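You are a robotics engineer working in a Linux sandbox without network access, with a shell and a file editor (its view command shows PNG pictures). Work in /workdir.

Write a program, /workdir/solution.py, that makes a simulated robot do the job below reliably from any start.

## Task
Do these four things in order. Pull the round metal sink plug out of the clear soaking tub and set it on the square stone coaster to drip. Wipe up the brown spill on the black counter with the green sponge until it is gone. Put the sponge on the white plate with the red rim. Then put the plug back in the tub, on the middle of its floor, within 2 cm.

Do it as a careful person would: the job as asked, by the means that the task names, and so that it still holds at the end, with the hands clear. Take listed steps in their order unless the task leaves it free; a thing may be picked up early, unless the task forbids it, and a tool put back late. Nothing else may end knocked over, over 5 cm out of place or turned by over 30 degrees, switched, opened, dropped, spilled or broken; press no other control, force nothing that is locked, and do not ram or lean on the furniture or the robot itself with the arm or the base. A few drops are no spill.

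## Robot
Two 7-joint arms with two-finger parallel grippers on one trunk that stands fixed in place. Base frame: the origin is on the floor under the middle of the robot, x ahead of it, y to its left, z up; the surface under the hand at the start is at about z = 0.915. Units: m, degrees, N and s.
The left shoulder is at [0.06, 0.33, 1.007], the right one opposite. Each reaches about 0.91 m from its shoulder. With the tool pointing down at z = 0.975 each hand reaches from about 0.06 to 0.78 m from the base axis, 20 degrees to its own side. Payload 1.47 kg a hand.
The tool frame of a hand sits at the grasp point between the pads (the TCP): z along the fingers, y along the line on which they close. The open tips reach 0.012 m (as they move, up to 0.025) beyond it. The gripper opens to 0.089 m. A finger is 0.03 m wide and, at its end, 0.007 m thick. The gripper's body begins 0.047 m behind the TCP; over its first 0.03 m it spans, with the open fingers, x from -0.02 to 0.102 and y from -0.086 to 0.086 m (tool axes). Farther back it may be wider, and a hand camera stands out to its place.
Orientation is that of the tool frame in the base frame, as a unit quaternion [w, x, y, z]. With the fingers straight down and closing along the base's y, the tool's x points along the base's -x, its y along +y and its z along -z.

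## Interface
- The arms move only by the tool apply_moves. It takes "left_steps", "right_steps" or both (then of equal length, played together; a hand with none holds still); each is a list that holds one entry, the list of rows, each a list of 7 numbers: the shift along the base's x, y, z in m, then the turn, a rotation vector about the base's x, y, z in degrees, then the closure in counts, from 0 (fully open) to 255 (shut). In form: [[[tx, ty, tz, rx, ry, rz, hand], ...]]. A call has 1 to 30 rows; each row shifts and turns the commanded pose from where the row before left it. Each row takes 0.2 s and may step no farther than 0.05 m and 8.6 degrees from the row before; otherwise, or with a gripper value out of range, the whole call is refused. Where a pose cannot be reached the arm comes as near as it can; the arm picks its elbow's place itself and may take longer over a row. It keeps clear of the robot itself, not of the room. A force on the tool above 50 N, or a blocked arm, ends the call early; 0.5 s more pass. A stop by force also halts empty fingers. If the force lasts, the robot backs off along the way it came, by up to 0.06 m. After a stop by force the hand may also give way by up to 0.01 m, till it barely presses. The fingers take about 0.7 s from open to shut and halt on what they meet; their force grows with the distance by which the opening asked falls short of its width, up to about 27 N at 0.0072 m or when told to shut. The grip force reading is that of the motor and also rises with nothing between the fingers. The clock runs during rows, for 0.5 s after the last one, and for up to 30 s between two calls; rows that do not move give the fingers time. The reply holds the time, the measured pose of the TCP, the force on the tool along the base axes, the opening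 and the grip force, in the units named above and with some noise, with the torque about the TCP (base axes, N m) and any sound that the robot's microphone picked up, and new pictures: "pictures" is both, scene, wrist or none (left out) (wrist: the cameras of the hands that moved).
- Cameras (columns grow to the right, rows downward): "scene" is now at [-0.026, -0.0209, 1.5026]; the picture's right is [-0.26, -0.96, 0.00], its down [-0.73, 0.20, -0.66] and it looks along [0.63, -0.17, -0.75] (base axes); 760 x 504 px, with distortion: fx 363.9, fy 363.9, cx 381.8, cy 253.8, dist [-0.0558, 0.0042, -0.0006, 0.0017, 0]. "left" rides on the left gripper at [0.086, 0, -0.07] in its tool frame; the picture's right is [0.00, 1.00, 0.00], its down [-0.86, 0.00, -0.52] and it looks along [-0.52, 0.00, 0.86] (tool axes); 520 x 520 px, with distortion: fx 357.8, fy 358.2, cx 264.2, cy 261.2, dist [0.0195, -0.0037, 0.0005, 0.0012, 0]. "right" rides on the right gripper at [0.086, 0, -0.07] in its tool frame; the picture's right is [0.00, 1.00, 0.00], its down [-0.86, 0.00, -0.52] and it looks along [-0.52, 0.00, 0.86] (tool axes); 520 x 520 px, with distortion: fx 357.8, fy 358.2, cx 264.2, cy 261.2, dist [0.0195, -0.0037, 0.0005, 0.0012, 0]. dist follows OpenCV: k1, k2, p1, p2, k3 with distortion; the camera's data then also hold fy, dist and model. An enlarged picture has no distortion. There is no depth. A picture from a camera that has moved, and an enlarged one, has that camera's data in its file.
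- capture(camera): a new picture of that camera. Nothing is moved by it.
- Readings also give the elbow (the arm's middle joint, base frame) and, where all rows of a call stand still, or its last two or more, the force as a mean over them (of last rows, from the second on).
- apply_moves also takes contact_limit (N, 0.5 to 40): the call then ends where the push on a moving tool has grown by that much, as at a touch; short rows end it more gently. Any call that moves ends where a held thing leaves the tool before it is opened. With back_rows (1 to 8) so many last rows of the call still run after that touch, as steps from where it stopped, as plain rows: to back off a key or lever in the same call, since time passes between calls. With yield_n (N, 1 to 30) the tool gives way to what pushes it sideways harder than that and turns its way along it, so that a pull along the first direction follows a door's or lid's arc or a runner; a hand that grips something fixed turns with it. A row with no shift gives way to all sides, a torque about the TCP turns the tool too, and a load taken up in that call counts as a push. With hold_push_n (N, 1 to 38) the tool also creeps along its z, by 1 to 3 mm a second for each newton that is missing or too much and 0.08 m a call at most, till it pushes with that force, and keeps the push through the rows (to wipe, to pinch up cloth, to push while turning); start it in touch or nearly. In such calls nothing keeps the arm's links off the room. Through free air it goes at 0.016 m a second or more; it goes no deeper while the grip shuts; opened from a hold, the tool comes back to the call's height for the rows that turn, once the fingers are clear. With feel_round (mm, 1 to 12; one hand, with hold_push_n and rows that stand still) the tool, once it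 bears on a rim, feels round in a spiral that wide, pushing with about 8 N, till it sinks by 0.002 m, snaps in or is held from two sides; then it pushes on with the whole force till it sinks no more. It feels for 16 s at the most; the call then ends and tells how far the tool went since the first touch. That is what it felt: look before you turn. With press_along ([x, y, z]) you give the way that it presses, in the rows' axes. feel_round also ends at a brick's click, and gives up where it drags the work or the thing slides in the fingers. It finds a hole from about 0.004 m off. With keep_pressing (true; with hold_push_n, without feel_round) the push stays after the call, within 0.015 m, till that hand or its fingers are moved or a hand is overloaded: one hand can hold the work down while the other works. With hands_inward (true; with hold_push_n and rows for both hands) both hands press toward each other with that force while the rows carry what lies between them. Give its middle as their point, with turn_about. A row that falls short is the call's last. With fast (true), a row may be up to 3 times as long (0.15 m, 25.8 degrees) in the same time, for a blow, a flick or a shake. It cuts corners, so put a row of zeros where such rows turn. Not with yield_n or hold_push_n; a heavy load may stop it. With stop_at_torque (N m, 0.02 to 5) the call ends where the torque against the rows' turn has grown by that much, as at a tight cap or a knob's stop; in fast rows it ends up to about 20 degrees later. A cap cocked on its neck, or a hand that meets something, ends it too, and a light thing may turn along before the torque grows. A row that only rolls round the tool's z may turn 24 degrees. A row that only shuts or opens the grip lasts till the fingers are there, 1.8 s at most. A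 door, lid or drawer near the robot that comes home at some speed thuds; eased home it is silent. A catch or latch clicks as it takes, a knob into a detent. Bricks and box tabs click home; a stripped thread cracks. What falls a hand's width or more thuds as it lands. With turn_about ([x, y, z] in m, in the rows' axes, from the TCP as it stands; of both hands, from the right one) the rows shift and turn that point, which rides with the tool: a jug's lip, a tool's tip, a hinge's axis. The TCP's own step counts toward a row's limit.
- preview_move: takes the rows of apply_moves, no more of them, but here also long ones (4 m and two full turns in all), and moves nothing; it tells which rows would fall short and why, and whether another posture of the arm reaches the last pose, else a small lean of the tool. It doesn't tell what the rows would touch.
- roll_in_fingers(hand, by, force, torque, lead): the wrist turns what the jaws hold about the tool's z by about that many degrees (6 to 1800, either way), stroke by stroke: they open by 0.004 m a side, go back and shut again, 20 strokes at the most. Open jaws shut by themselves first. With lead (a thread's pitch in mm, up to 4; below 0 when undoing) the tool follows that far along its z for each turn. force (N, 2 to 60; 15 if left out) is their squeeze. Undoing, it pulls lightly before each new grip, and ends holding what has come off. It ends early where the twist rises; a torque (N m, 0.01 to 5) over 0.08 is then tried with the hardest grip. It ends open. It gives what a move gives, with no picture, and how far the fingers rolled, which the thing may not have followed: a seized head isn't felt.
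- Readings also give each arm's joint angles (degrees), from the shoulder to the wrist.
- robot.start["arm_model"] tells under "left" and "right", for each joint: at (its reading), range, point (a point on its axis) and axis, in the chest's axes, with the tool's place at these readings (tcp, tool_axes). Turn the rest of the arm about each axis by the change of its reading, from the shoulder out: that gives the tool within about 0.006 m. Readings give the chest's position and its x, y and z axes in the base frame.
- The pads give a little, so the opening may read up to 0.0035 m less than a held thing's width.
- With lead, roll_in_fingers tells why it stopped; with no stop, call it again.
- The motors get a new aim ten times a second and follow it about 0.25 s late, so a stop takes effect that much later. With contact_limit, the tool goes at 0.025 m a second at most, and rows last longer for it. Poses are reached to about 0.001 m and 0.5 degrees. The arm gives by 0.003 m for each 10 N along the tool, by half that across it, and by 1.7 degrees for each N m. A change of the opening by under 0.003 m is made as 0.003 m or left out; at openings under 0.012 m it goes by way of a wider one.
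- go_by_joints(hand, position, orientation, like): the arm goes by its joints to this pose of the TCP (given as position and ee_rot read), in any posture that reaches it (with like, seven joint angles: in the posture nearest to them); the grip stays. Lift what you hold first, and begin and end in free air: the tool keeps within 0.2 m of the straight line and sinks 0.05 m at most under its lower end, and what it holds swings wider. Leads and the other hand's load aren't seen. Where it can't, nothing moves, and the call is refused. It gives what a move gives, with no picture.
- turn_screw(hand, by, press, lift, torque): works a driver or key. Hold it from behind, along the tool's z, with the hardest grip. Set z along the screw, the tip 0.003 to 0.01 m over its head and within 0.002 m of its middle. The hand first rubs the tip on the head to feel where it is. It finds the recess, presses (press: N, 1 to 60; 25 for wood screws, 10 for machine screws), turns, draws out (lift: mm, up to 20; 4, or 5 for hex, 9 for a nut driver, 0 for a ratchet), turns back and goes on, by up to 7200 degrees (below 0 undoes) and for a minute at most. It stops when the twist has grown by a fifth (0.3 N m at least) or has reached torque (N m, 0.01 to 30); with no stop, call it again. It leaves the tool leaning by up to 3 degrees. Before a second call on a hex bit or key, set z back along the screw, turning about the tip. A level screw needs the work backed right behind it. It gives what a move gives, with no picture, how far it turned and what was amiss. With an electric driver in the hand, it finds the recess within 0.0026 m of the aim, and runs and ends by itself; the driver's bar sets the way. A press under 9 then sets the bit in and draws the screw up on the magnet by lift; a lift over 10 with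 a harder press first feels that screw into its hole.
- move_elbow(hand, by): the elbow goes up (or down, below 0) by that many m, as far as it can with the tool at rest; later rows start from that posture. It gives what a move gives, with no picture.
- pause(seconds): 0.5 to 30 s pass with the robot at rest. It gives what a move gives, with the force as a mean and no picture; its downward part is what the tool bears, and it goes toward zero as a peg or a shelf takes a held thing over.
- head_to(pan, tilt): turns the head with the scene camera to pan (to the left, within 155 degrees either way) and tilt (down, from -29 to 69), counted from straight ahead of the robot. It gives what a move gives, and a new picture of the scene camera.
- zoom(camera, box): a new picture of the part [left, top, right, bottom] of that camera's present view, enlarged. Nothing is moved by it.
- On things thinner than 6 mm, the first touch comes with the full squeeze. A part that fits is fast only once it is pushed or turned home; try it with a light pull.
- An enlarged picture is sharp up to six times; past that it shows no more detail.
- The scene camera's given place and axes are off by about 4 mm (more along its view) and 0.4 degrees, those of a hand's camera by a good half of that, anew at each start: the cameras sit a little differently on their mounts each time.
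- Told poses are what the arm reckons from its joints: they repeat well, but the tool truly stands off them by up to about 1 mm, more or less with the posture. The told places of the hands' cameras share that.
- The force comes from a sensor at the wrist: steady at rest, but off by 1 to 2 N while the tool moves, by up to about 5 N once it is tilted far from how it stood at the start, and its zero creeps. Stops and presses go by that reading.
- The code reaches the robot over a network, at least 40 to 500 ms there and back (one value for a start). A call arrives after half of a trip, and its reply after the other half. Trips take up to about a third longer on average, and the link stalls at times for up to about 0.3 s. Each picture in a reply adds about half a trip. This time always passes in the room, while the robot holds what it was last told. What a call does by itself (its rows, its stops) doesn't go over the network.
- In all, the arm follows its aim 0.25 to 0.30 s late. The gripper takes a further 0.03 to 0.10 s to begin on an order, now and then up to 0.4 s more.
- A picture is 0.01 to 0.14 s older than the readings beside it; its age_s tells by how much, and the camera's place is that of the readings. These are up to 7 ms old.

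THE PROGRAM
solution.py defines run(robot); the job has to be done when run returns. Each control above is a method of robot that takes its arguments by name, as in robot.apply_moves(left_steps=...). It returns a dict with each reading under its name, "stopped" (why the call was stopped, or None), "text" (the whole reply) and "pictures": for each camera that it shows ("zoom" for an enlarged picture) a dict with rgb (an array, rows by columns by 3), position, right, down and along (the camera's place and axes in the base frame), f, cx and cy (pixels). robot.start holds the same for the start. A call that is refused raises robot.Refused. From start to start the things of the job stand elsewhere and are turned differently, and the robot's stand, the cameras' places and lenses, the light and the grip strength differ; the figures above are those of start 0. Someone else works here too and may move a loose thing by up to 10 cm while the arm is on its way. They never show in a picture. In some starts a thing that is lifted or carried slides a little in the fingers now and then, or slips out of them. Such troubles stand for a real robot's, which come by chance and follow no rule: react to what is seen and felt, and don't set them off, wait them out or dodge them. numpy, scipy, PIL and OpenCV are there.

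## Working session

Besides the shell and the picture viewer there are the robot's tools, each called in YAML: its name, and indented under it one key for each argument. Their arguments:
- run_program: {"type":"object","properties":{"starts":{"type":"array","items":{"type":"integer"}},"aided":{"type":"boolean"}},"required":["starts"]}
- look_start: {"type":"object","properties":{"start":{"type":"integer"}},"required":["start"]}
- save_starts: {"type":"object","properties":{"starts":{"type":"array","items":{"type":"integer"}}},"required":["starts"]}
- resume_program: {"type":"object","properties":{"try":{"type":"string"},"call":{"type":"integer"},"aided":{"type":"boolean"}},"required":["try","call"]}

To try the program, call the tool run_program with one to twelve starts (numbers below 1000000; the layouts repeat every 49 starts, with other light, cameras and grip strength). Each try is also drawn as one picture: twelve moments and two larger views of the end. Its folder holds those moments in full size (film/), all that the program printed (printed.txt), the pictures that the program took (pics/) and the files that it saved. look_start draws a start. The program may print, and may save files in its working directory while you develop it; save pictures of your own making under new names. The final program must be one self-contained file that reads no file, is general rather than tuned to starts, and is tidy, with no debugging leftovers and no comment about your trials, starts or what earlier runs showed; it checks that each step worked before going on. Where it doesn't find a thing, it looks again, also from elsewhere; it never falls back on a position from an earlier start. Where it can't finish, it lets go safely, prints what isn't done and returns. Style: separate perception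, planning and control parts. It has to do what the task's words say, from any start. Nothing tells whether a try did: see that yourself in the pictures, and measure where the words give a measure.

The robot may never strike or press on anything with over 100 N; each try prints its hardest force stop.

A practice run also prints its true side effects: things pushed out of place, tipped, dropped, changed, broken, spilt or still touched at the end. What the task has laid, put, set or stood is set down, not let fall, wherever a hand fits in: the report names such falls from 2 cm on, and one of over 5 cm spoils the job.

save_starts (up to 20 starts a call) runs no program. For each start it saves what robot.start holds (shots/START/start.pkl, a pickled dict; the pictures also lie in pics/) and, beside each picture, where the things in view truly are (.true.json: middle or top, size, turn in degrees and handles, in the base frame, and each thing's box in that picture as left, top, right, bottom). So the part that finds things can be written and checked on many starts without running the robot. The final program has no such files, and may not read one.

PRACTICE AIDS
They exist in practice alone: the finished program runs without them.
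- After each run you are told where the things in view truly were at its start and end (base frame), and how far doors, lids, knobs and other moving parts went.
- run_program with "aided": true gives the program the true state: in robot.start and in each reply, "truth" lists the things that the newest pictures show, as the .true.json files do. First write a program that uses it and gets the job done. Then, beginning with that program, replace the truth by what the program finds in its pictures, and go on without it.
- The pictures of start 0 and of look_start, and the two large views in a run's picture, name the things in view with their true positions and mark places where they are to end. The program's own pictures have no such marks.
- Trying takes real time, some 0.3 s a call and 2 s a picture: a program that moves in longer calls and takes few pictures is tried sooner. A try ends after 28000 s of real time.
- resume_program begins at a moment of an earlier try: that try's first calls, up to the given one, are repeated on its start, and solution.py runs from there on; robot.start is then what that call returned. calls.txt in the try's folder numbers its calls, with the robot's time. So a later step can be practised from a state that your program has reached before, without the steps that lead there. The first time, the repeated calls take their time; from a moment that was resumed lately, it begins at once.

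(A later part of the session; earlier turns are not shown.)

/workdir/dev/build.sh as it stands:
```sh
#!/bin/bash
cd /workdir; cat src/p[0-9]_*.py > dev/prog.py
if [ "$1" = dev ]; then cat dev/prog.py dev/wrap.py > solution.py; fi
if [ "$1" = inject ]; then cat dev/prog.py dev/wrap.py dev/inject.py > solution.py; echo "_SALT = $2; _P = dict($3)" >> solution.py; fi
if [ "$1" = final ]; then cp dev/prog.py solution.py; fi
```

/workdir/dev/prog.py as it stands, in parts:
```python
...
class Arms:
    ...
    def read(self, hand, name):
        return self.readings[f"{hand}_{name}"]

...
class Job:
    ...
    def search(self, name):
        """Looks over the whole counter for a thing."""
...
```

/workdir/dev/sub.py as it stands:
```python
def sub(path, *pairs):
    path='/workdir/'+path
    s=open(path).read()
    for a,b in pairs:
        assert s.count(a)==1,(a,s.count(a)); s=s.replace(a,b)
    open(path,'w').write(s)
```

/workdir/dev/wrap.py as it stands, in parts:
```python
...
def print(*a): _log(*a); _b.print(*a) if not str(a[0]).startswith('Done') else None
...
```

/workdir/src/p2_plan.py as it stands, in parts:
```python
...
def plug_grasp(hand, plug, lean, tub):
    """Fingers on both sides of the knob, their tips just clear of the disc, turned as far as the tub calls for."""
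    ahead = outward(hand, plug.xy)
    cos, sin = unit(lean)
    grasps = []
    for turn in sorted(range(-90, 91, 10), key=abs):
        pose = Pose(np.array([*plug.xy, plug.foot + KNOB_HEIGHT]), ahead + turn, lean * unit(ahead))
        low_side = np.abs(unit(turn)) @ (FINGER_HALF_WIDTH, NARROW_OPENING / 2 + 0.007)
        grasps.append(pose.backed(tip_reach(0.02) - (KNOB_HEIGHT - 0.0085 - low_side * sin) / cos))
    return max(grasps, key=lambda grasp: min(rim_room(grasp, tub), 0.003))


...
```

```bash
cd /workdir/runs; grep -h SEAT 039_*/log.txt | awk '{print $5, $8,$9,$10}' | sort | uniq -c | sort -k2 -n; grep -n "in tub, parked 1" 039_start50/log.txt; awk '/in tub, parked 1/{f=1} f' 039_start50/log.txt | cut -c1-230 | head -70
```

```text
      1 -1 [-0.0, 1.0, -0.0]
      1 -1 [1.0, -0.0, 0.0]
      1 0 [-0.0, -0.0, -0.0]
      1 0 [-0.0, -0.0, -1.0]
      1 0 [-0.0, 1.0, 0.0]
      1 0 [-1.0, -0.0, 1.0]
      1 0 [-1.0, -1.0, 0.0]
      1 0 [-1.0, 0.0, 0.0]
      1 0 [0.0, -0.0, -1.0]
      1 0 [0.0, 0.0, -0.0]
      1 0 [1.0, -0.0, 0.0]
      1 0 [1.0, 0.0, 0.0]
      1 0 [1.0, 1.0, 0.0]
      1 0 [1.0, 1.0, 1.0]
      2 0 [-0.0, 0.0, 0.0]
      2 0 [-1.0, -0.0, 0.0]
      2 0 [-1.0, 0.0, 1.0]
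      2 0 [0.0, -0.0, 0.0]
      2 0 [0.0, 0.0, 1.0]
      3 0 [-0.0, -0.0, 0.0]
      3 0 [-0.0, -0.0, 1.0]
      4 0 [-0.0, 0.0, 1.0]
      5 0 [0.0, 0.0, 0.0]
      1 1 [-0.0, 1.0, -1.0]
      1 1 [0.0, -1.0, 1.0]
      1 1 [0.0, 1.0, -0.0]
      1 1 [0.0, 1.0, 1.0]
      1 1 [1.0, 0.0, 0.0]
      1 2 [-0.0, 0.0, 2.0]
      1 2 [-0.0, 1.0, 1.0]
      1 9 [0.0, -0.0, 4.0]
      1 10 [-0.0, 0.0, 5.0]
      1 13 [1.0, 1.0, 6.0]
88:in tub, parked 1 call 73
in tub, parked 1 call 73
  #74 t133 l n21  p[0.6344, 0.0229, 1.063] F[0.2, -0.3, 0.4] w0.0397 ff0.1 q4 42 q7 3 el[0.27, 0.23, 1.19] 
   FIND v28 tub near [0.632, 0.021] foot 0.915 -> [0.632, 0.022] yaw 90 score 0.85 err [-1, 2] 
   FIND v28 plug near [0.632, 0.024] foot 0.919 -> [0.632, 0.023] yaw 0 score 0.76 err [-2, 4] 
  #76 t136 l n2  p[0.6314, 0.0231, 1.0016] F[0.0, -0.5, -0.4] w0.0397 ff0.1 q4 58 q7 4 el[0.26, 0.24, 1.2] 
   FIND v29 plug near [0.632, 0.023] foot 0.919 -> [0.631, 0.023] yaw 0 score 0.77 err [-3, 4] 
  #78 t138 l n1  p[0.6316, 0.0232, 1.0029] F[0.0, -0.3, 0.0] w0.0397 ff0.0 q4 56 q7 4 el[0.27, 0.24, 1.2] 
  #79 t142 l n17 {'contact_limit': 4.0} p[0.6318, 0.0231, 0.952] F[-0.1, -0.4, 0.1] w0.0397 ff0.0 q4 66 q7 4 el[0.27, 0.24, 1.2] 
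  #80 t143 l n2  p[0.6318, 0.0231, 0.9519] F[-0.2, -0.5, 0.0] w0.0199 ff27.5 q4 66 q7 4 el[0.27, 0.24, 1.2] 
  #82 t145 l n5  p[0.6323, 0.0219, 0.9915] F[0.4, -0.1, -0.4] w0.0199 ff28.1 q4 58 q7 4 el[0.27, 0.24, 1.2] 
   FIND v31 tub near [0.632, 0.022] foot 0.915 -> [0.634, 0.023] yaw 90 score 0.61 err [1, 3] 
   FIND v31 coaster near [0.346, 0.055] foot 0.915 -> [0.343, 0.053] yaw 22 score 0.87 err [0, 0] 
   FIND v31 plate near [0.421, -0.183] foot 0.915 -> [0.423, -0.175] yaw 0 score 0.81 err [2, 3] 
   SEAT v30 v32 px 0 true shift [-1.0, 0.0, 1.0] tilt 0
  #86 t155 l n3  p[0.6323, 0.0215, 1.0313] F[0.5, -0.2, -0.4] w0.0199 ff27.6 q4 46 q7 3 el[0.27, 0.23, 1.19] 
  #87 t157 l n17  p[0.5071, 0.0319, 1.0085] F[-0.2, -0.3, -0.1] w0.0000 ff23.1 q4 96 q7 1 el[0.16, 0.28, 1.28] STOP stopped in row 8 (left hand): the held thing left the tool; the commanded pose is now the measured one
Trying again: the plug is not in the fingers.
  #88 t158 l n2  p[0.5066, 0.0314, 1.0581] F[0.3, -0.3, -0.5] w0.0399 ff0.1 q4 88 q7 2 el[0.16, 0.28, 1.28] 
   truth plug [0.635, 0.02, 0.972] -> [0.417, 0.024, 0.929] tilt 179
   FIND v33 plug near [0.507, 0.032] foot 0.915 -> [0.403, 0.032] yaw 0 score 0.28 err [-14, 8] TILT 179 MISS
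   FIND v34 plug near [0.507, 0.032] foot 0.915 -> [0.404, 0.032] yaw 0 score 0.34 err [-13, 8] TILT 180 MISS
Looking again: the plug is not where it was last seen.
  #91 t160 l n4  p[0.4734, 0.0535, 1.1341] F[-0.5, 0.5, 1.3] w0.0399 ff0.0 q4 113 q7 -4 el[0.03, 0.32, 1.3] 
   FIND v35 plug near None foot 0.915 -> [0.414, 0.027] yaw 0 score 0.54 err [-3, 3] TILT 180 
  #93 t163 l n6  p[0.4146, 0.0271, 1.0596] F[0.1, -0.2, 0.0] w0.0399 ff0.1 q4 105 q7 -1 el[0.09, 0.3, 1.3] 
   FIND v36 plug near [0.414, 0.027] foot 0.915 -> [0.416, 0.029] yaw 0 score 0.48 err [-1, 5] TILT 180 
  #95 t165 l n2  p[0.416, 0.0302, 0.9981] F[0.3, -0.2, 0.0] w0.0399 ff0.1 q4 114 q7 -1 el[0.09, 0.3, 1.3] 
   FIND v37 plug near [0.416, 0.029] foot 0.915 -> [0.415, 0.03] yaw 0 score 0.42 err [-2, 6] TILT 180 WEAK
  #97 t167 l n1  p[0.4146, 0.0302, 0.9991] F[0.2, -0.3, 0.2] w0.0399 ff0.1 q4 114 q7 -1 el[0.09, 0.3, 1.3] 
  #98 t170 l n17 {'contact_limit': 4.0} p[0.4147, 0.0299, 0.966] F[0.3, -0.2, 0.6] w0.0399 ff0.1 q4 118 q7 -0 el[0.1, 0.3, 1.3] touch
Trying again: the fingers met something above the plug.
  #99 t171 l n3  p[0.4146, 0.0299, 1.0576] F[0.1, -0.3, -0.2] w0.0399 ff0.1 q4 106 q7 -1 el[0.08, 0.3, 1.3] 
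   FIND v38 plug near [0.415, 0.03] foot 0.915 -> [0.416, 0.029] yaw 0 score 0.49 err [-1, 5] TILT 180 
  #101 t173 l n2  p[0.4154, 0.0295, 0.9999] F[-0.1, -0.3, 0.4] w0.0399 ff0.0 q4 114 q7 -1 el[0.09, 0.3, 1.3] 
   FIND v39 plug near [0.416, 0.029] foot 0.915 -> [0.415, 0.029] yaw 0 score 0.42 err [-2, 5] TILT 180 WEAK
  #103 t174 l n1  p[0.4143, 0.0285, 0.9972] F[0.2, -0.2, -0.3] w0.0399 ff0.0 q4 114 q7 -0 el[0.09, 0.3, 1.3] 
  #104 t177 l n17 {'contact_limit': 4.0} p[0.4148, 0.0286, 0.9656] F[0.0, 0.0, 0.7] w0.0399 ff0.1 q4 118 q7 0 el[0.1, 0.3, 1.3] touch
Trying again: the fingers met something above the plug.
  #105 t179 l n3  p[0.4152, 0.0297, 1.0588] F[0.3, 0.0, 0.1] w0.0399 ff0.2 q4 105 q7 -0 el[0.08, 0.3, 1.3] 
   FIND v40 plug near [0.415, 0.029] foot 0.915 -> [0.415, 0.029] yaw 0 score 0.51 err [-2, 5] TILT 180 
  #107 t180 l n2  p[0.4145, 0.0291, 0.9992] F[0.0, -0.4, 0.2] w0.0399 ff0.0 q4 114 q7 -1 el[0.09, 0.3, 1.3] 
   FIND v41 plug near [0.415, 0.029] foot 0.915 -> [0.414, 0.033] yaw 0 score 0.45 err [-3, 9] TILT 180 WEAK
  #109 t181 l n1  p[0.4142, 0.0335, 0.9978] F[-0.1, -0.4, 0.1] w0.0399 ff0.0 q4 115 q7 -1 el[0.09, 0.3, 1.3] 
  #110 t185 l n17 {'contact_limit': 4.0} p[0.4147, 0.0333, 0.966] F[0.0, -0.5, 0.6] w0.0399 ff0.4 q4 118 q7 -1 el[0.09, 0.3, 1.3] touch
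Trying again: the fingers met something above the plug.
  #111 t186 l n3  p[0.4132, 0.0331, 1.0581] F[0.4, -0.3, -0.1] w0.0399 ff0.1 q4 106 q7 -1 el[0.08, 0.3, 1.3] 
   FIND v42 plug near [0.414, 0.033] foot 0.915 -> [0.415, 0.029] yaw 0 score 0.50 err [-2, 5] TILT 180 
  #113 t187 l n2  p[0.4154, 0.0293, 0.9985] F[0.0, -0.6, 0.4] w0.0399 ff0.1 q4 114 q7 -0 el[0.09, 0.3, 1.3] 
   FIND v43 plug near [0.415, 0.029] foot 0.915 -> [0.413, 0.028] yaw 0 score 0.44 err [-4, 4] TILT 180 WEAK
  #115 t189 l n1  p[0.4131, 0.0278, 0.999] F[0.1, -0.4, 0.2] w0.0399 ff0.1 q4 114 q7 -1 el[0.09, 0.3, 1.3] 
  #116 t192 l n17 {'contact_limit': 4.0} p[0.4135, 0.0279, 0.9659] F[0.1, -0.2, 0.7] w0.0399 ff0.1 q4 118 q7 -0 el[0.1, 0.3, 1.3] touch
Trying again: the fingers met something above the plug.
  #117 t193 l n3  p[0.4124, 0.0278, 1.0584] F[0.0, -0.3, -0.1] w0.0399 ff0.0 q4 105 q7 -1 el[0.08, 0.3, 1.3] 
   FIND v44 plug near [0.413, 0.028] foot 0.915 -> [0.416, 0.029] yaw 0 score 0.50 err [-1, 6] TILT 180 
  #119 t195 l n2  p[0.4159, 0.0293, 0.9996] F[0.0, -0.9, 0.2] w0.0399 ff0.2 q4 114 q7 -1 el[0.09, 0.3, 1.3] 
   FIND v45 plug near [0.416, 0.029] foot 0.915 -> [0.413, 0.027] yaw 0 score 0.45 err [-4, 4] TILT 180 WEAK
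  #121 t196 l n1  p[0.4129, 0.0264, 0.9974] F[0.4, -0.6, 0.1] w0.0399 ff0.0 q4 114 q7 0 el[0.09, 0.3, 1.3] 
  #122 t199 l n17 {'contact_limit': 4.0} p[0.4136, 0.0265, 0.9659] F[0.3, -0.3, 0.6] w0.0399 ff0.1 q4 118 q7 0 el[0.1, 0.3, 1.3] touch
Trying again: the fingers met something above the plug.
  #123 t200 l n3  p[0.4131, 0.0275, 1.0586] F[-0.1, -0.2, -0.5] w0.0399 ff0.1 q4 105 q7 -1 el[0.08, 0.3, 1.3] 
   FIND v46 plug near [0.413, 0.027] foot 0.915 -> [0.416, 0.029] yaw 0 score 0.49 err [-1, 6] TILT 180 
  #125 t202 l n2  p[0.4156, 0.0293, 0.9989] F[-0.2, -0.3, 0.2] w0.0399 ff0.0 q4 114 q7 -1 el[0.09, 0.3, 1.3] 
   FIND v47 plug near [0.416, 0.029] foot 0.915 -> [0.413, 0.027] yaw 0 score 0.44 err [-4, 4] TILT 180 WEAK
  #127 t203 l n1  p[0.4131, 0.0275, 0.9977] F[0.2, -0.4, 0.2] w0.0399 ff0.1 q4 114 q7 -1 el[0.09, 0.3, 1.3] 
  #128 t207 l n17 {'contact_limit': 4.0} p[0.4132, 0.0273, 0.9658] F[-0.1, -0.3, 0.5] w0.0399 ff0.0 q4 118 q7 -0 el[0.1, 0.3, 1.3] touch
Trying again: the fingers met something above the plug.
  #129 t208 l n3  p[0.4136, 0.0275, 1.0582] F[0.0, -0.4, -0.7] w0.0399 ff0.0 q4 105 q7 -1 el[0.09, 0.3, 1.3] 
   FIND v48 plug near [0.413, 0.027] foot 0.915 -> [0.416, 0.029] yaw 0 score 0.49 err [-2, 6] TILT 180 
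  #131 t210 l n2  p[0.4154, 0.0287, 0.9988] F[0.2, -0.3, -0.1] w0.0399 ff0.1 q4 114 q7 -1 el[0.09, 0.3, 1.3] 
   FIND v49 plug near [0.416, 0.029] foot 0.915 -> [0.413, 0.027] yaw 0 score 0.45 err [-5, 4] TILT 180 WEAK
```

View /workdir/runs/039_start50/film.png

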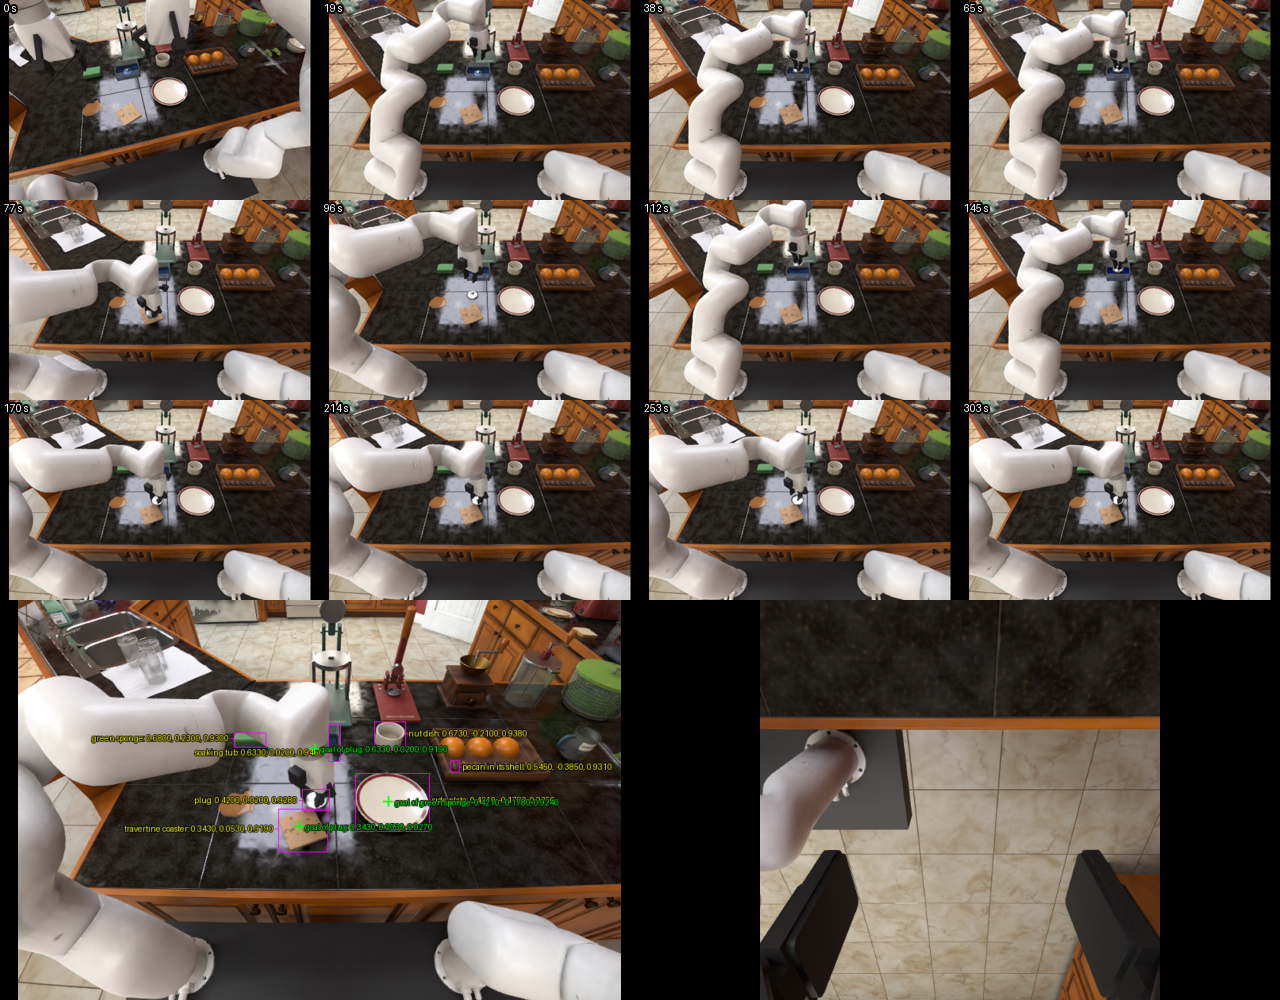

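```bash
cd /workdir/runs; sed -n 1,88p 039_start50/log.txt | grep -v FIND | cut -c1-200; echo; echo slips: $(grep -l "plug is not in the fingers" */log.txt | wc -l) runs, $(cat */log.txt | grep -c "plug is not in the fingers") events; grep -H "truth plug" */log.txt | awk '$NF>25 && $NF!="None"' | cut -c1-150
```

```text
  #1 t5 l n23  p[0.2006, 0.5806, 1.229] F[0.0, -0.2, 0.1] w0.0888 ff0.1 q4 97 q7 -34 el[-0.08, 0.36, 1.27] 
   SURVEY plate [0.421, -0.183] score 0.81 err [0, -5]
   SURVEY coaster [0.342, 0.046] score 0.85 err [-1, -7]
   SURVEY sponge [0.673, 0.225] score 0.69 err [-7, -5]
   SURVEY tub [0.633, 0.015] score 0.65 err [0, -5]
  #4 t16 l n13  p[0.3829, 0.2317, 1.0957] F[-0.7, 0.5, 1.2] w0.0888 ff0.1 q4 142 q7 -4 el[-0.12, 0.36, 1.24] 
  #6 t19 l n11  p[0.6399, 0.0142, 1.0625] F[0.1, -0.1, 0.4] w0.0403 ff0.1 q4 45 q7 4 el[0.27, 0.23, 1.2] 
  #8 t23 l n2  p[0.6331, 0.0222, 1.0025] F[-0.1, 0.2, -0.3] w0.0403 ff0.1 q4 55 q7 4 el[0.27, 0.24, 1.2] 
  #10 t24 l n1  p[0.6313, 0.0234, 1.0023] F[0.0, -0.3, 0.1] w0.0403 ff0.1 q4 56 q7 4 el[0.27, 0.24, 1.2] 
  #11 t28 l n17 {'contact_limit': 4.0} p[0.6311, 0.0234, 0.9528] F[-0.1, -0.1, 0.0] w0.0403 ff0.1 q4 66 q7 5 el[0.26, 0.24, 1.2] 
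  #12 t30 l n2  p[0.631, 0.0232, 0.9529] F[-0.1, -0.4, -0.1] w0.0204 ff27.9 q4 66 q7 5 el[0.26, 0.24, 1.2] 
  #14 t31 l n5  p[0.6327, 0.0201, 0.9924] F[0.0, -0.6, -0.4] w0.0204 ff27.9 q4 58 q7 4 el[0.27, 0.24, 1.2] 
   SEAT v6 v8 px 10 true shift [-0.0, 0.0, 5.0] tilt 1
  #18 t43 l n17 {'contact_limit': 3.0} p[0.6329, 0.0201, 0.957] F[0.2, 0.1, 0.2] w0.0204 ff28.0 q4 64 q7 5 el[0.27, 0.24, 1.2] touch
  #19 t44 l n2  p[0.6328, 0.0199, 0.957] F[0.0, 0.0, 0.2] w0.0399 ff0.0 q4 64 q7 5 el[0.27, 0.24, 1.2] 
  #20 t46 l n6  p[0.6318, 0.021, 1.0676] F[-0.1, 0.2, 0.1] w0.0399 ff0.0 q4 44 q7 4 el[0.27, 0.23, 1.2] 
Trying again: the plug has slid in the fingers.
  #21 t46 l n1  p[0.6326, 0.0196, 1.0628] F[-0.1, -0.2, 0.1] w0.0399 ff0.0 q4 45 q7 4 el[0.27, 0.23, 1.2] 
  #23 t50 l n2  p[0.6348, 0.0211, 1.0017] F[0.5, -0.1, 0.3] w0.0399 ff0.1 q4 54 q7 4 el[0.27, 0.24, 1.2] 
  #25 t51 l n1  p[0.633, 0.0213, 1.0025] F[-0.2, 0.0, 0.1] w0.0399 ff0.2 q4 55 q7 4 el[0.27, 0.24, 1.2] 
  #26 t55 l n17 {'contact_limit': 4.0} p[0.6335, 0.0208, 0.953] F[0.3, -0.3, 0.1] w0.0399 ff0.1 q4 64 q7 5 el[0.27, 0.24, 1.2] 
  #27 t56 l n2  p[0.6336, 0.0208, 0.953] F[0.2, -0.3, -0.1] w0.0204 ff27.6 q4 63 q7 4 el[0.27, 0.24, 1.2] 
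  #29 t58 l n5  p[0.6326, 0.0211, 0.9926] F[-0.1, -0.3, -0.6] w0.0204 ff27.7 q4 56 q7 4 el[0.27, 0.24, 1.2] 
   SEAT v11 v13 px 0 true shift [0.0, 0.0, 1.0] tilt 1
  #33 t68 l n3  p[0.6324, 0.022, 1.0327] F[0.3, -0.2, -0.6] w0.0204 ff28.3 q4 45 q7 3 el[0.28, 0.23, 1.19] 
  #34 t72 l n18  p[0.343, 0.0449, 0.9823] F[0.3, -0.3, -0.5] w0.0204 ff28.0 q4 128 q7 -5 el[0.03, 0.32, 1.3] 
   truth plug [0.635, 0.019, 0.972] -> [0.345, 0.042, 0.962] tilt 1
  #36 t74 l n1  p[0.3438, 0.0529, 0.9819] F[-0.1, -0.1, -0.4] w0.0204 ff27.9 q4 129 q7 -6 el[0.03, 0.32, 1.3] 
  #37 t76 l n12 {'contact_limit': 3.0} p[0.3442, 0.0526, 0.9577] F[0.3, -0.2, -0.5] w0.0204 ff28.0 q4 132 q7 -5 el[0.03, 0.32, 1.3] touch
  #38 t77 l n2  p[0.3442, 0.0526, 0.9578] F[0.2, -0.2, -0.1] w0.0399 ff0.1 q4 132 q7 -5 el[0.03, 0.32, 1.3] 
  #39 t79 l n6  p[0.3442, 0.0525, 1.0677] F[0.3, -0.4, -0.3] w0.0399 ff0.0 q4 116 q7 -6 el[0.02, 0.33, 1.3] 
   truth plug [0.345, 0.042, 0.962] -> [0.346, 0.05, 0.937] tilt 0
on coaster 1 call 40
  #41 t81 l n1  p[0.3474, 0.0513, 1.0676] F[0.3, -0.3, -0.3] w0.0399 ff0.0 q4 116 q7 -5 el[0.02, 0.33, 1.3] 
  #43 t83 l n2  p[0.3465, 0.0526, 1.0072] F[0.2, -0.7, 0.1] w0.0399 ff0.1 q4 126 q7 -5 el[0.02, 0.33, 1.3] 
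  #45 t84 l n1  p[0.3474, 0.0528, 1.0083] F[0.0, -0.2, -0.1] w0.0399 ff0.0 q4 125 q7 -5 el[0.02, 0.32, 1.3] 
  #46 t88 l n17 {'contact_limit': 4.0} p[0.3465, 0.0531, 0.9564] F[0.1, 0.0, 0.1] w0.0399 ff0.1 q4 132 q7 -4 el[0.03, 0.32, 1.3] 
  #47 t90 l n2  p[0.3475, 0.0529, 0.9567] F[0.1, -0.3, 0.6] w0.0199 ff27.6 q4 132 q7 -4 el[0.03, 0.32, 1.3] 
  #50 t91 l n2  p[0.3468, 0.0536, 0.9807] F[0.3, -0.3, -0.4] w0.0199 ff27.9 q4 129 q7 -5 el[0.03, 0.32, 1.3] 
  #51 t93 l n8  p[0.4991, 0.0364, 0.9719] F[0.1, -0.2, 0.1] w0.0000 ff23.0 q4 102 q7 1 el[0.16, 0.28, 1.28] STOP stopped in row 8 (left hand): the held thing left the tool; the commanded pose is now t
Trying again: the plug is not in the fingers.
  #52 t94 l n3  p[0.4988, 0.0362, 1.0583] F[0.4, -0.2, -0.1] w0.0399 ff0.1 q4 90 q7 2 el[0.15, 0.28, 1.29] 
   truth plug [0.348, 0.052, 0.938] -> [0.467, 0.051, 0.928] tilt 0
  #54 t96 l n1  p[0.4673, 0.0542, 1.0587] F[0.1, -0.7, -0.2] w0.0399 ff0.1 q4 99 q7 1 el[0.12, 0.3, 1.3] 
  #56 t97 l n2  p[0.4665, 0.0523, 0.999] F[-0.2, -0.3, 0.2] w0.0399 ff0.1 q4 108 q7 1 el[0.12, 0.3, 1.3] 
  #58 t98 l n1  p[0.4682, 0.0534, 0.9973] F[0.3, -0.4, 0.0] w0.0399 ff0.1 q4 108 q7 1 el[0.12, 0.3, 1.3] 
  #59 t102 l n17 {'contact_limit': 4.0} p[0.466, 0.0533, 0.9485] F[0.0, -0.3, 0.2] w0.0399 ff0.1 q4 114 q7 2 el[0.13, 0.29, 1.29] 
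  #60 t104 l n2  p[0.466, 0.0534, 0.9495] F[-0.3, -0.7, 0.1] w0.0199 ff28.0 q4 114 q7 2 el[0.13, 0.29, 1.29] 
  #63 t105 l n2  p[0.4657, 0.0536, 0.9727] F[0.4, 0.1, -0.7] w0.0199 ff28.0 q4 111 q7 1 el[0.12, 0.29, 1.3] 
  #64 t106 l n2  p[0.5018, 0.0355, 0.9738] F[0.2, -0.4, -0.5] w0.0199 ff27.6 q4 101 q7 3 el[0.16, 0.28, 1.28] 
   truth plug [0.468, 0.052, 0.929] -> [0.504, 0.034, 0.953] tilt 0
   SEAT v23 v25 px 0 true shift [0.0, -0.0, 0.0] tilt 0
  #66 t109 l n9  p[0.6309, 0.0209, 1.0338] F[0.0, -0.6, -0.1] w0.0199 ff27.8 q4 46 q7 4 el[0.27, 0.23, 1.19] 
   truth plug [0.504, 0.034, 0.953] -> [0.633, 0.019, 1.013] tilt 0
  #68 t112 l n1  p[0.6316, 0.0212, 1.0333] F[-0.1, -0.5, -0.5] w0.0199 ff27.5 q4 46 q7 4 el[0.27, 0.23, 1.19] 
  #69 t118 l n30 {'contact_limit': 3.0} p[0.632, 0.0208, 0.9531] F[0.0, -0.1, 0.2] w0.0199 ff27.8 q4 65 q7 4 el[0.27, 0.24, 1.2] touch
  #70 t119 l n2  p[0.632, 0.0208, 0.9531] F[0.2, -0.4, -0.2] w0.0397 ff0.1 q4 65 q7 4 el[0.27, 0.24, 1.2] 
  #71 t121 l n6  p[0.6317, 0.0212, 1.0627] F[0.3, -0.2, 0.0] w0.0397 ff0.0 q4 45 q7 4 el[0.27, 0.23, 1.2] 
  #73 t128 l n20  p[0.1985, 0.5802, 1.23] F[0.3, -0.6, 0.0] w0.0397 ff0.1 q4 97 q7 -38 el[-0.07, 0.34, 1.27] 
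in tub, parked 1 call 73

slips: 22 runs, 36 events
039_start50/log.txt:   truth plug [0.635, 0.02, 0.972] -> [0.417, 0.024, 0.929] tilt 179
```

```bash
cd /workdir/runs; python3 - <<'E'
import glob,re
for f in sorted(glob.glob('*/log.txt')):
    L=open(f).read().split('\n')
    for i,l in enumerate(L):
        if 'plug is not in the fingers' in l:
            prev=[x for x in L[max(0,i-6):i] if x.startswith('  #')]
            nxt=[x for x in L[i:i+8] if 'truth plug' in x]
            if prev:
                m=re.search(r'n(\d+) (\{.*\})? p(\[.*?\])',prev[-1]); r=re.search(r'row (\d+)',prev[-1])
                print(f.split('/')[0],m[1],'row',r and r[1],m[2] or '',m[3],nxt[0].split('->')[1] if nxt else '')
E
```

```text
009_start2 2 row 2  [0.4488, 0.084, 0.9818] 
009_start2 2 row 2  [0.4465, 0.0852, 0.9825] 
009_start2 14 row 1  [0.4511, 0.081, 0.9804] 
009_start2 2 row 2  [0.4449, 0.0823, 0.9822] 
009_start25 23 row 9  [0.3297, 0.0463, 0.9721]  [0.316, 0.07, 0.928] tilt 0
012_start49 2 row 2  [0.3424, 0.125, 0.9825] 
013_start106 3 row None  [0.2764, 0.1421, 0.9908]  [0.283, 0.152, 0.937] tilt 0
013_start109 6 row 6  [0.4018, -0.026, 1.019] 
013_start109 3 row None  [0.4046, -0.0177, 1.0348]  [0.408, -0.021, 0.932] tilt 0
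013_start115 3 row None  [0.4319, 0.0501, 1.0338]  [0.433, 0.038, 0.937] tilt 15
013_start98 3 row None  [0.4666, 0.1005, 0.9731]  [0.466, 0.1, 0.928] tilt 0
014_start149 6 row 5  [0.6501, 0.0234, 1.0154] 
019_start33 6 row 5  [0.7239, 0.1021, 1.029] 
020_start82 2 row None  [0.7452, 0.0473, 0.9718] 
026_start57 6 row 5  [0.6402, 0.0726, 1.0073] 
026_start57 6 row 5  [0.6449, 0.1048, 1.0163] 
031_start981 5 row 5  [0.6301, 0.022, 0.9932] 
038_start124 5 row 5  [0.5546, 0.0196, 0.9933] 
038_start327 3 row 3  [0.7247, 0.0743, 1.0375] 
038_start327 7 row 5  [0.5467, 0.0688, 0.9839]  [0.493, 0.057, 0.937] tilt 0
038_start327 5 row 5  [0.5854, 0.0748, 0.9763]  [0.534, 0.067, 0.934] tilt 10
038_start46 2 row 2  [0.511, 0.0294, 0.9718] 
038_start46 1 row 1  [0.3635, 0.0459, 0.9829] 
038_start46 8 row 6  [0.4706, 0.0455, 0.9813]  [0.432, 0.048, 0.934] tilt 11
039_start1013 7 row 7  [0.5986, 0.0738, 0.975]  [0.589, 0.072, 0.928] tilt 0
039_start124 7 row 6  [0.4109, 0.0587, 0.9817]  [0.383, 0.09, 0.934] tilt 10
039_start327 7 row 7  [0.599, 0.0752, 0.9744]  [0.599, 0.072, 0.928] tilt 0
039_start46 8 row 1  [0.3712, 0.0441, 0.9814] 
039_start50 8 row 8  [0.4991, 0.0364, 0.9719]  [0.467, 0.051, 0.928] tilt 0
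039_start50 17 row 8  [0.5071, 0.0319, 1.0085]  [0.417, 0.024, 0.929] tilt 179
039_start50 2 row None  [0.4163, 0.0262, 0.968] 
039_start50 2 row None  [0.4133, 0.0297, 0.9682] 
039_start57 23 row 14  [0.41, 0.0795, 0.9721]  [0.462, 0.073, 0.928] tilt 0
039_start57 13 row 6  [0.3677, 0.096, 0.9765]  [0.341, 0.105, 0.933] tilt 8
039_start57 3 row 3  [0.642, 0.0724, 1.0315] 
039_start996 23 row 8  [0.5243, 0.0338, 0.9968]  [0.524, 0.025, 0.928] tilt 0
```

```bash
cd /workdir; sed -n '50,53p;85,90p' runs/039_start50/calls.txt | cut -c1-200; cat > solution.py <<'E'
def run(robot):
    print(robot.start["text"][:900])
    r = robot.pause(seconds=1)
    r = robot.capture(camera="scene")
    print([t for t in r.get("truth", []) if "plug" in t["name"]])
E
```

```text
50 91.1 s apply_moves
51 93.2 s apply_moves
52 94.4 s apply_moves
53 94.5 s zoom
85 153.5 s capture
86 154.7 s apply_moves
87 156.8 s apply_moves
88 157.7 s apply_moves
89 157.8 s zoom
90 158.1 s capture
```

resume_program:
  try: "039_start50"
  call: 88
  aided: true

```text
start 50: the program ran to its end; ended at 159 s after 2 calls; force stops 0; side effects: utility sink drain plug tipped; utility sink drain plug was dropped, not set down; plug was let fall 5 cm into its place; picture: runs/040_start50/film.png
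truly, at the start (base frame, m): plug middle [0.633, 0.02, 0.932], turned -90.0 degrees; travertine coaster middle [0.343, 0.053, 0.919], turned -67.0 degrees; green sponge middle [0.68, 0.23, 0.93]; side plate middle [0.421, -0.178, 0.925], turned 49.0 degrees; soak tub top [0.633, 0.02, 0.919], turned -90.0 degrees; soaking tub middle [0.633, 0.02, 0.945], turned -90.0 degrees
truly, at the end (base frame, m): plug middle [0.417, 0.024, 0.928], turned -132.0 degrees; travertine coaster middle [0.343, 0.053, 0.919], turned -67.0 degrees; green sponge middle [0.68, 0.23, 0.93]; side plate middle [0.421, -0.178, 0.925], turned 49.0 degrees; soak tub top [0.633, 0.02, 0.919], turned -90.0 degrees; soaking tub middle [0.633, 0.02, 0.945], turned -90.0 degrees; nut dish middle [0.673, -0.21, 0.938], turned -90.0 degrees; citrus press middle [0.877, -0.03, 1.035], turned -90.0 degrees; pecan in its shell middle [0.545, -0.385, 0.931], turned -90.0 degrees
truly, parts that move: citrus press lever turns from 0 (shut) to 92 (open) degrees: 0 at the start, 0 to 0 on the way, 0 at the end; pecan cracker lever turns from 0 (shut) to 92 (open) degrees: 0 at the start, 0 to 0 on the way, 0 at the end
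clock: 157.7
left_position: [0.5064, 0.0313, 1.0578]
left_ee_rot: [0.001, 0.957, -0.292, 0.001]
left_force: [0.3, -0.3, -0.5]
left_torque: [0.04, 0.03, 0.0]
left_gripper_width: 0.0399
left_finger_force: 0.1
left_joint angles: [18.5, 12.0, 17.4, 87.8, -3.5, 80.6, 2.3]
left_elbow: [0.1589, 0.28, 1.2831]
right_position: [0.2002, -0.6004, 1.2313]
right_ee_rot: [-0.001, 1.0, 0.0, 0.0]
right_force: [0.1, -0.2, 0.0]
right_torque: [0.02, 0.02, 0.01]
right_gripper_width: 0.0888
right_finger_force: 0.0
right_joint angles: [-14.5, -29.6, -28.2, 94.9, -14.4, 111.2, -44.8]
right_elbow: [-0.0479, -0.3281, 1.285]
left joints allow a turn about the tool's z of: [180.0, -170.0]
chest position: [0.0, -0.0, 1.0069]
chest axes: [[1.0, 0.0, -0.0001], [0.0, 1.0, 0.0], [0.0001, 0.0, 1.0]]
head pan, tilt: [-0.1, 52.1]
[{'name': 'plug', 'centre': [0.417, 0.024, 0.928], 'size': [0.068, 0.068, 0.027], 'yaw': -132.0, 'tilt': 180, 'foot_top_z': [0.915, 0.942], 'handles': [[0.417, 0.024, 0.919]]}]
```

resume_program:
  try: "039_start50"
  call: 52
  aided: true

```text
start 50: the program ran to its end; ended at 96 s after 2 calls; force stops 0; side effects: none; picture: runs/041_start50/film.png
truly, at the start (base frame, m): plug middle [0.633, 0.02, 0.932], turned -90.0 degrees; travertine coaster middle [0.343, 0.053, 0.919], turned -67.0 degrees; green sponge middle [0.68, 0.23, 0.93]; side plate middle [0.421, -0.178, 0.925], turned 49.0 degrees; soak tub top [0.633, 0.02, 0.919], turned -90.0 degrees; soaking tub middle [0.633, 0.02, 0.945], turned -90.0 degrees
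truly, at the end (base frame, m): plug middle [0.467, 0.051, 0.928], turned -110.0 degrees; travertine coaster middle [0.343, 0.053, 0.919], turned -67.0 degrees; green sponge middle [0.68, 0.23, 0.93]; side plate middle [0.421, -0.178, 0.925], turned 49.0 degrees; soak tub top [0.633, 0.02, 0.919], turned -90.0 degrees; soaking tub middle [0.633, 0.02, 0.945], turned -90.0 degrees; nut dish middle [0.673, -0.21, 0.938], turned -90.0 degrees; citrus press middle [0.877, -0.03, 1.035], turned -90.0 degrees; pecan in its shell middle [0.545, -0.385, 0.931], turned -90.0 degrees
truly, parts that move: citrus press lever turns from 0 (shut) to 92 (open) degrees: 0 at the start, 0 to 0 on the way, 0 at the end; pecan cracker lever turns from 0 (shut) to 92 (open) degrees: 0 at the start, 0 to 0 on the way, 0 at the end
clock: 94.4
left_position: [0.4985, 0.0361, 1.058]
left_ee_rot: [0.002, 0.957, -0.29, -0.001]
left_force: [0.4, -0.2, -0.1]
left_torque: [0.03, 0.05, 0.0]
left_gripper_width: 0.0399
left_finger_force: 0.1
left_joint angles: [18.5, 10.1, 17.1, 90.1, -2.8, 80.2, 2.1]
left_elbow: [0.1509, 0.283, 1.2871]
right_position: [0.2002, -0.6004, 1.2313]
right_ee_rot: [-0.001, 1.0, 0.0, 0.0]
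right_force: [0.1, -0.1, -0.2]
right_torque: [0.01, 0.01, 0.01]
right_gripper_width: 0.0888
right_finger_force: 0.0
right_joint angles: [-14.5, -29.6, -28.2, 94.9, -14.4, 111.2, -44.8]
right_elbow: [-0.0479, -0.3281, 1.285]
left joints allow a turn about the tool's z of: [180.0, -170.0]
chest position: [0.0, -0.0, 1.0069]
chest axes: [[1.0, 0.0, -0.0001], [0.0, 1.0, 0.0], [0.0001, 0.0, 1.0]]
head pan, tilt: [-0.1, 52.1]
[{'name': 'plug', 'centre': [0.467, 0.051, 0.928], 'size': [0.068, 0.068, 0.027], 'yaw': -110.0, 'tilt': 0, 'foot_top_z': [0.915, 0.942], 'handles': [[0.467, 0.051, 0.937]]}]
```

```bash
cd /workdir; cp -r src src_bak6; cd dev; python3 - <<'E'
from sub import sub
sub('src/p2_plan.py',("KNOB_HEIGHT - 0.0085 - low_side","KNOB_HEIGHT - 0.0075 - low_side"))
E
./build.sh final; python3 lint.py; cp ../solution.py final_v3.py; diff final_v2.py final_v3.py; python3 -c "
import numpy as np
print([int(49*k+l) for l,k in zip(range(49), np.random.default_rng(5).integers(100,19000,49))])"
```

```text
undefined {}
unused ['run']
odd attrs []
long [] 1513 lines
381a382,390
> def knob_slide(before, after, knob):
>     """By how many pixels the held knob, at about this place, has moved toward the fingertips between two views."""
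>     column, row = np.round(project(after.camera, knob)).astype(int)
>     old, new = (cv2.GaussianBlur(np.sqrt(view.rgb[..., 0]), (0, 0), 1.0) for view in (before, after))
>     pattern = old[row - 20:row + 21, column - 16:column + 17]
>     fit = cv2.matchTemplate(new[row - 60:row + 33, column - 22:column + 23], pattern, cv2.TM_CCOEFF_NORMED)
>     return 40 - int(fit.max(axis=1).argmax())
> 
> 
635c644
<         grasps.append(pose.backed(tip_reach(0.02) - (KNOB_HEIGHT - 0.0085 - low_side * sin) / cos))
---
>         grasps.append(pose.backed(tip_reach(0.02) - (KNOB_HEIGHT - 0.0075 - low_side * sin) / cos))
676a686
>     seat: View = None     # what the hand's camera saw just after the grasp
817a828,829
> HIGH_Z = COUNTER_Z + 0.052      # a load is lifted above this only on a sound grip
> SLIDE_PIXELS = 4                # about 2 mm at the knob
819c831
< ATTEMPTS, WIPE_ROUNDS = 15, 6
---
> ATTEMPTS, WIPE_ROUNDS, REGRIPS = 20, 6, 5
1021c1033
<         self.narrow_attempts = 0
---
>         self.narrow_attempts = self.regrips = 0
1191a1204,1220
>     def check_seat(self):
>         """Sets down a plug that has slid in the fingers, for a new grip."""
>         self.check_load()
>         load = self.load
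>         if load.seat is None or self.regrips >= REGRIPS:
>             return
>         pose = self.arms.pose(load.hand)
>         if knob_slide(load.seat, self.cameras.whole(load.hand), pose.to_base([0, 0, 0.0145])) < SLIDE_PIXELS:
>             return
>         self.regrips += 1
>         xy = load.place(pose)[0]
>         if self.things["tub"].gap(xy) < 0:
>             self.set_down(xy, support_z(self.others(), xy))
>         else:
>             self.set_aside({load.hand})
>         raise Setback("the plug has slid in the fingers")
> 
1223a1253
>         self.load.seat = self.cameras.whole(hand)
1229c1259,1261
<         hand = self.load.hand
---
>         load, tub = self.load, self.things["tub"]
>         here = self.arms.pose(load.hand)
>         poses = [load.pose_at(xy, tub.foot + 0.043, here.facing) for xy in (load.place(here)[0], tub.xy)]
1231c1263
<             self.arms.move(hand, [leaned_to_reach(hand, self.arms.pose(hand).raised(0.04))], 0.01)
---
>             self.arms.move(load.hand, poses, 0.01)
1295a1328,1330
>         high = np.flatnonzero(route[:, 2] > HIGH_Z)
>         climb = high[0] if len(high) and lowest < HIGH_Z else None
>         cuts = sorted({0, 1, climb or 0, len(poses)})
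1297,1300c1332,1337
<             if route[0, 2] > lowest + 0.003:
<                 self.arms.move(load.hand, poses[:1], 0.015)
<                 self.check_load()
<             self.arms.move(load.hand, poses[1:], 0.025)
---
>             for first, end in zip(cuts, cuts[1:]):
>                 if first == climb:
>                     self.check_seat()
>                 if first or route[0, 2] > lowest + 0.003:
>                     self.arms.move(load.hand, poses[first:end], 0.025 if first else 0.015)
>                     self.check_load()
1362a1400
>         self.regrips = 0
[626073, 750387, 25874, 753133, 439093, 482116, 588545, 269556, 911996, 54840, 262258, 359916, 533867, 383193, 126287, 46810, 5847, 50046, 142706, 930235, 181761, 609042, 699693, 222091, 266290, 407705, 248701, 907115, 169470, 836263, 743654, 786726, 112095, 368317, 586515, 461517, 621552, 631598, 618859, 61240, 893114, 519441, 841666, 256313, 339712, 819570, 178014, 64384, 351182]
```

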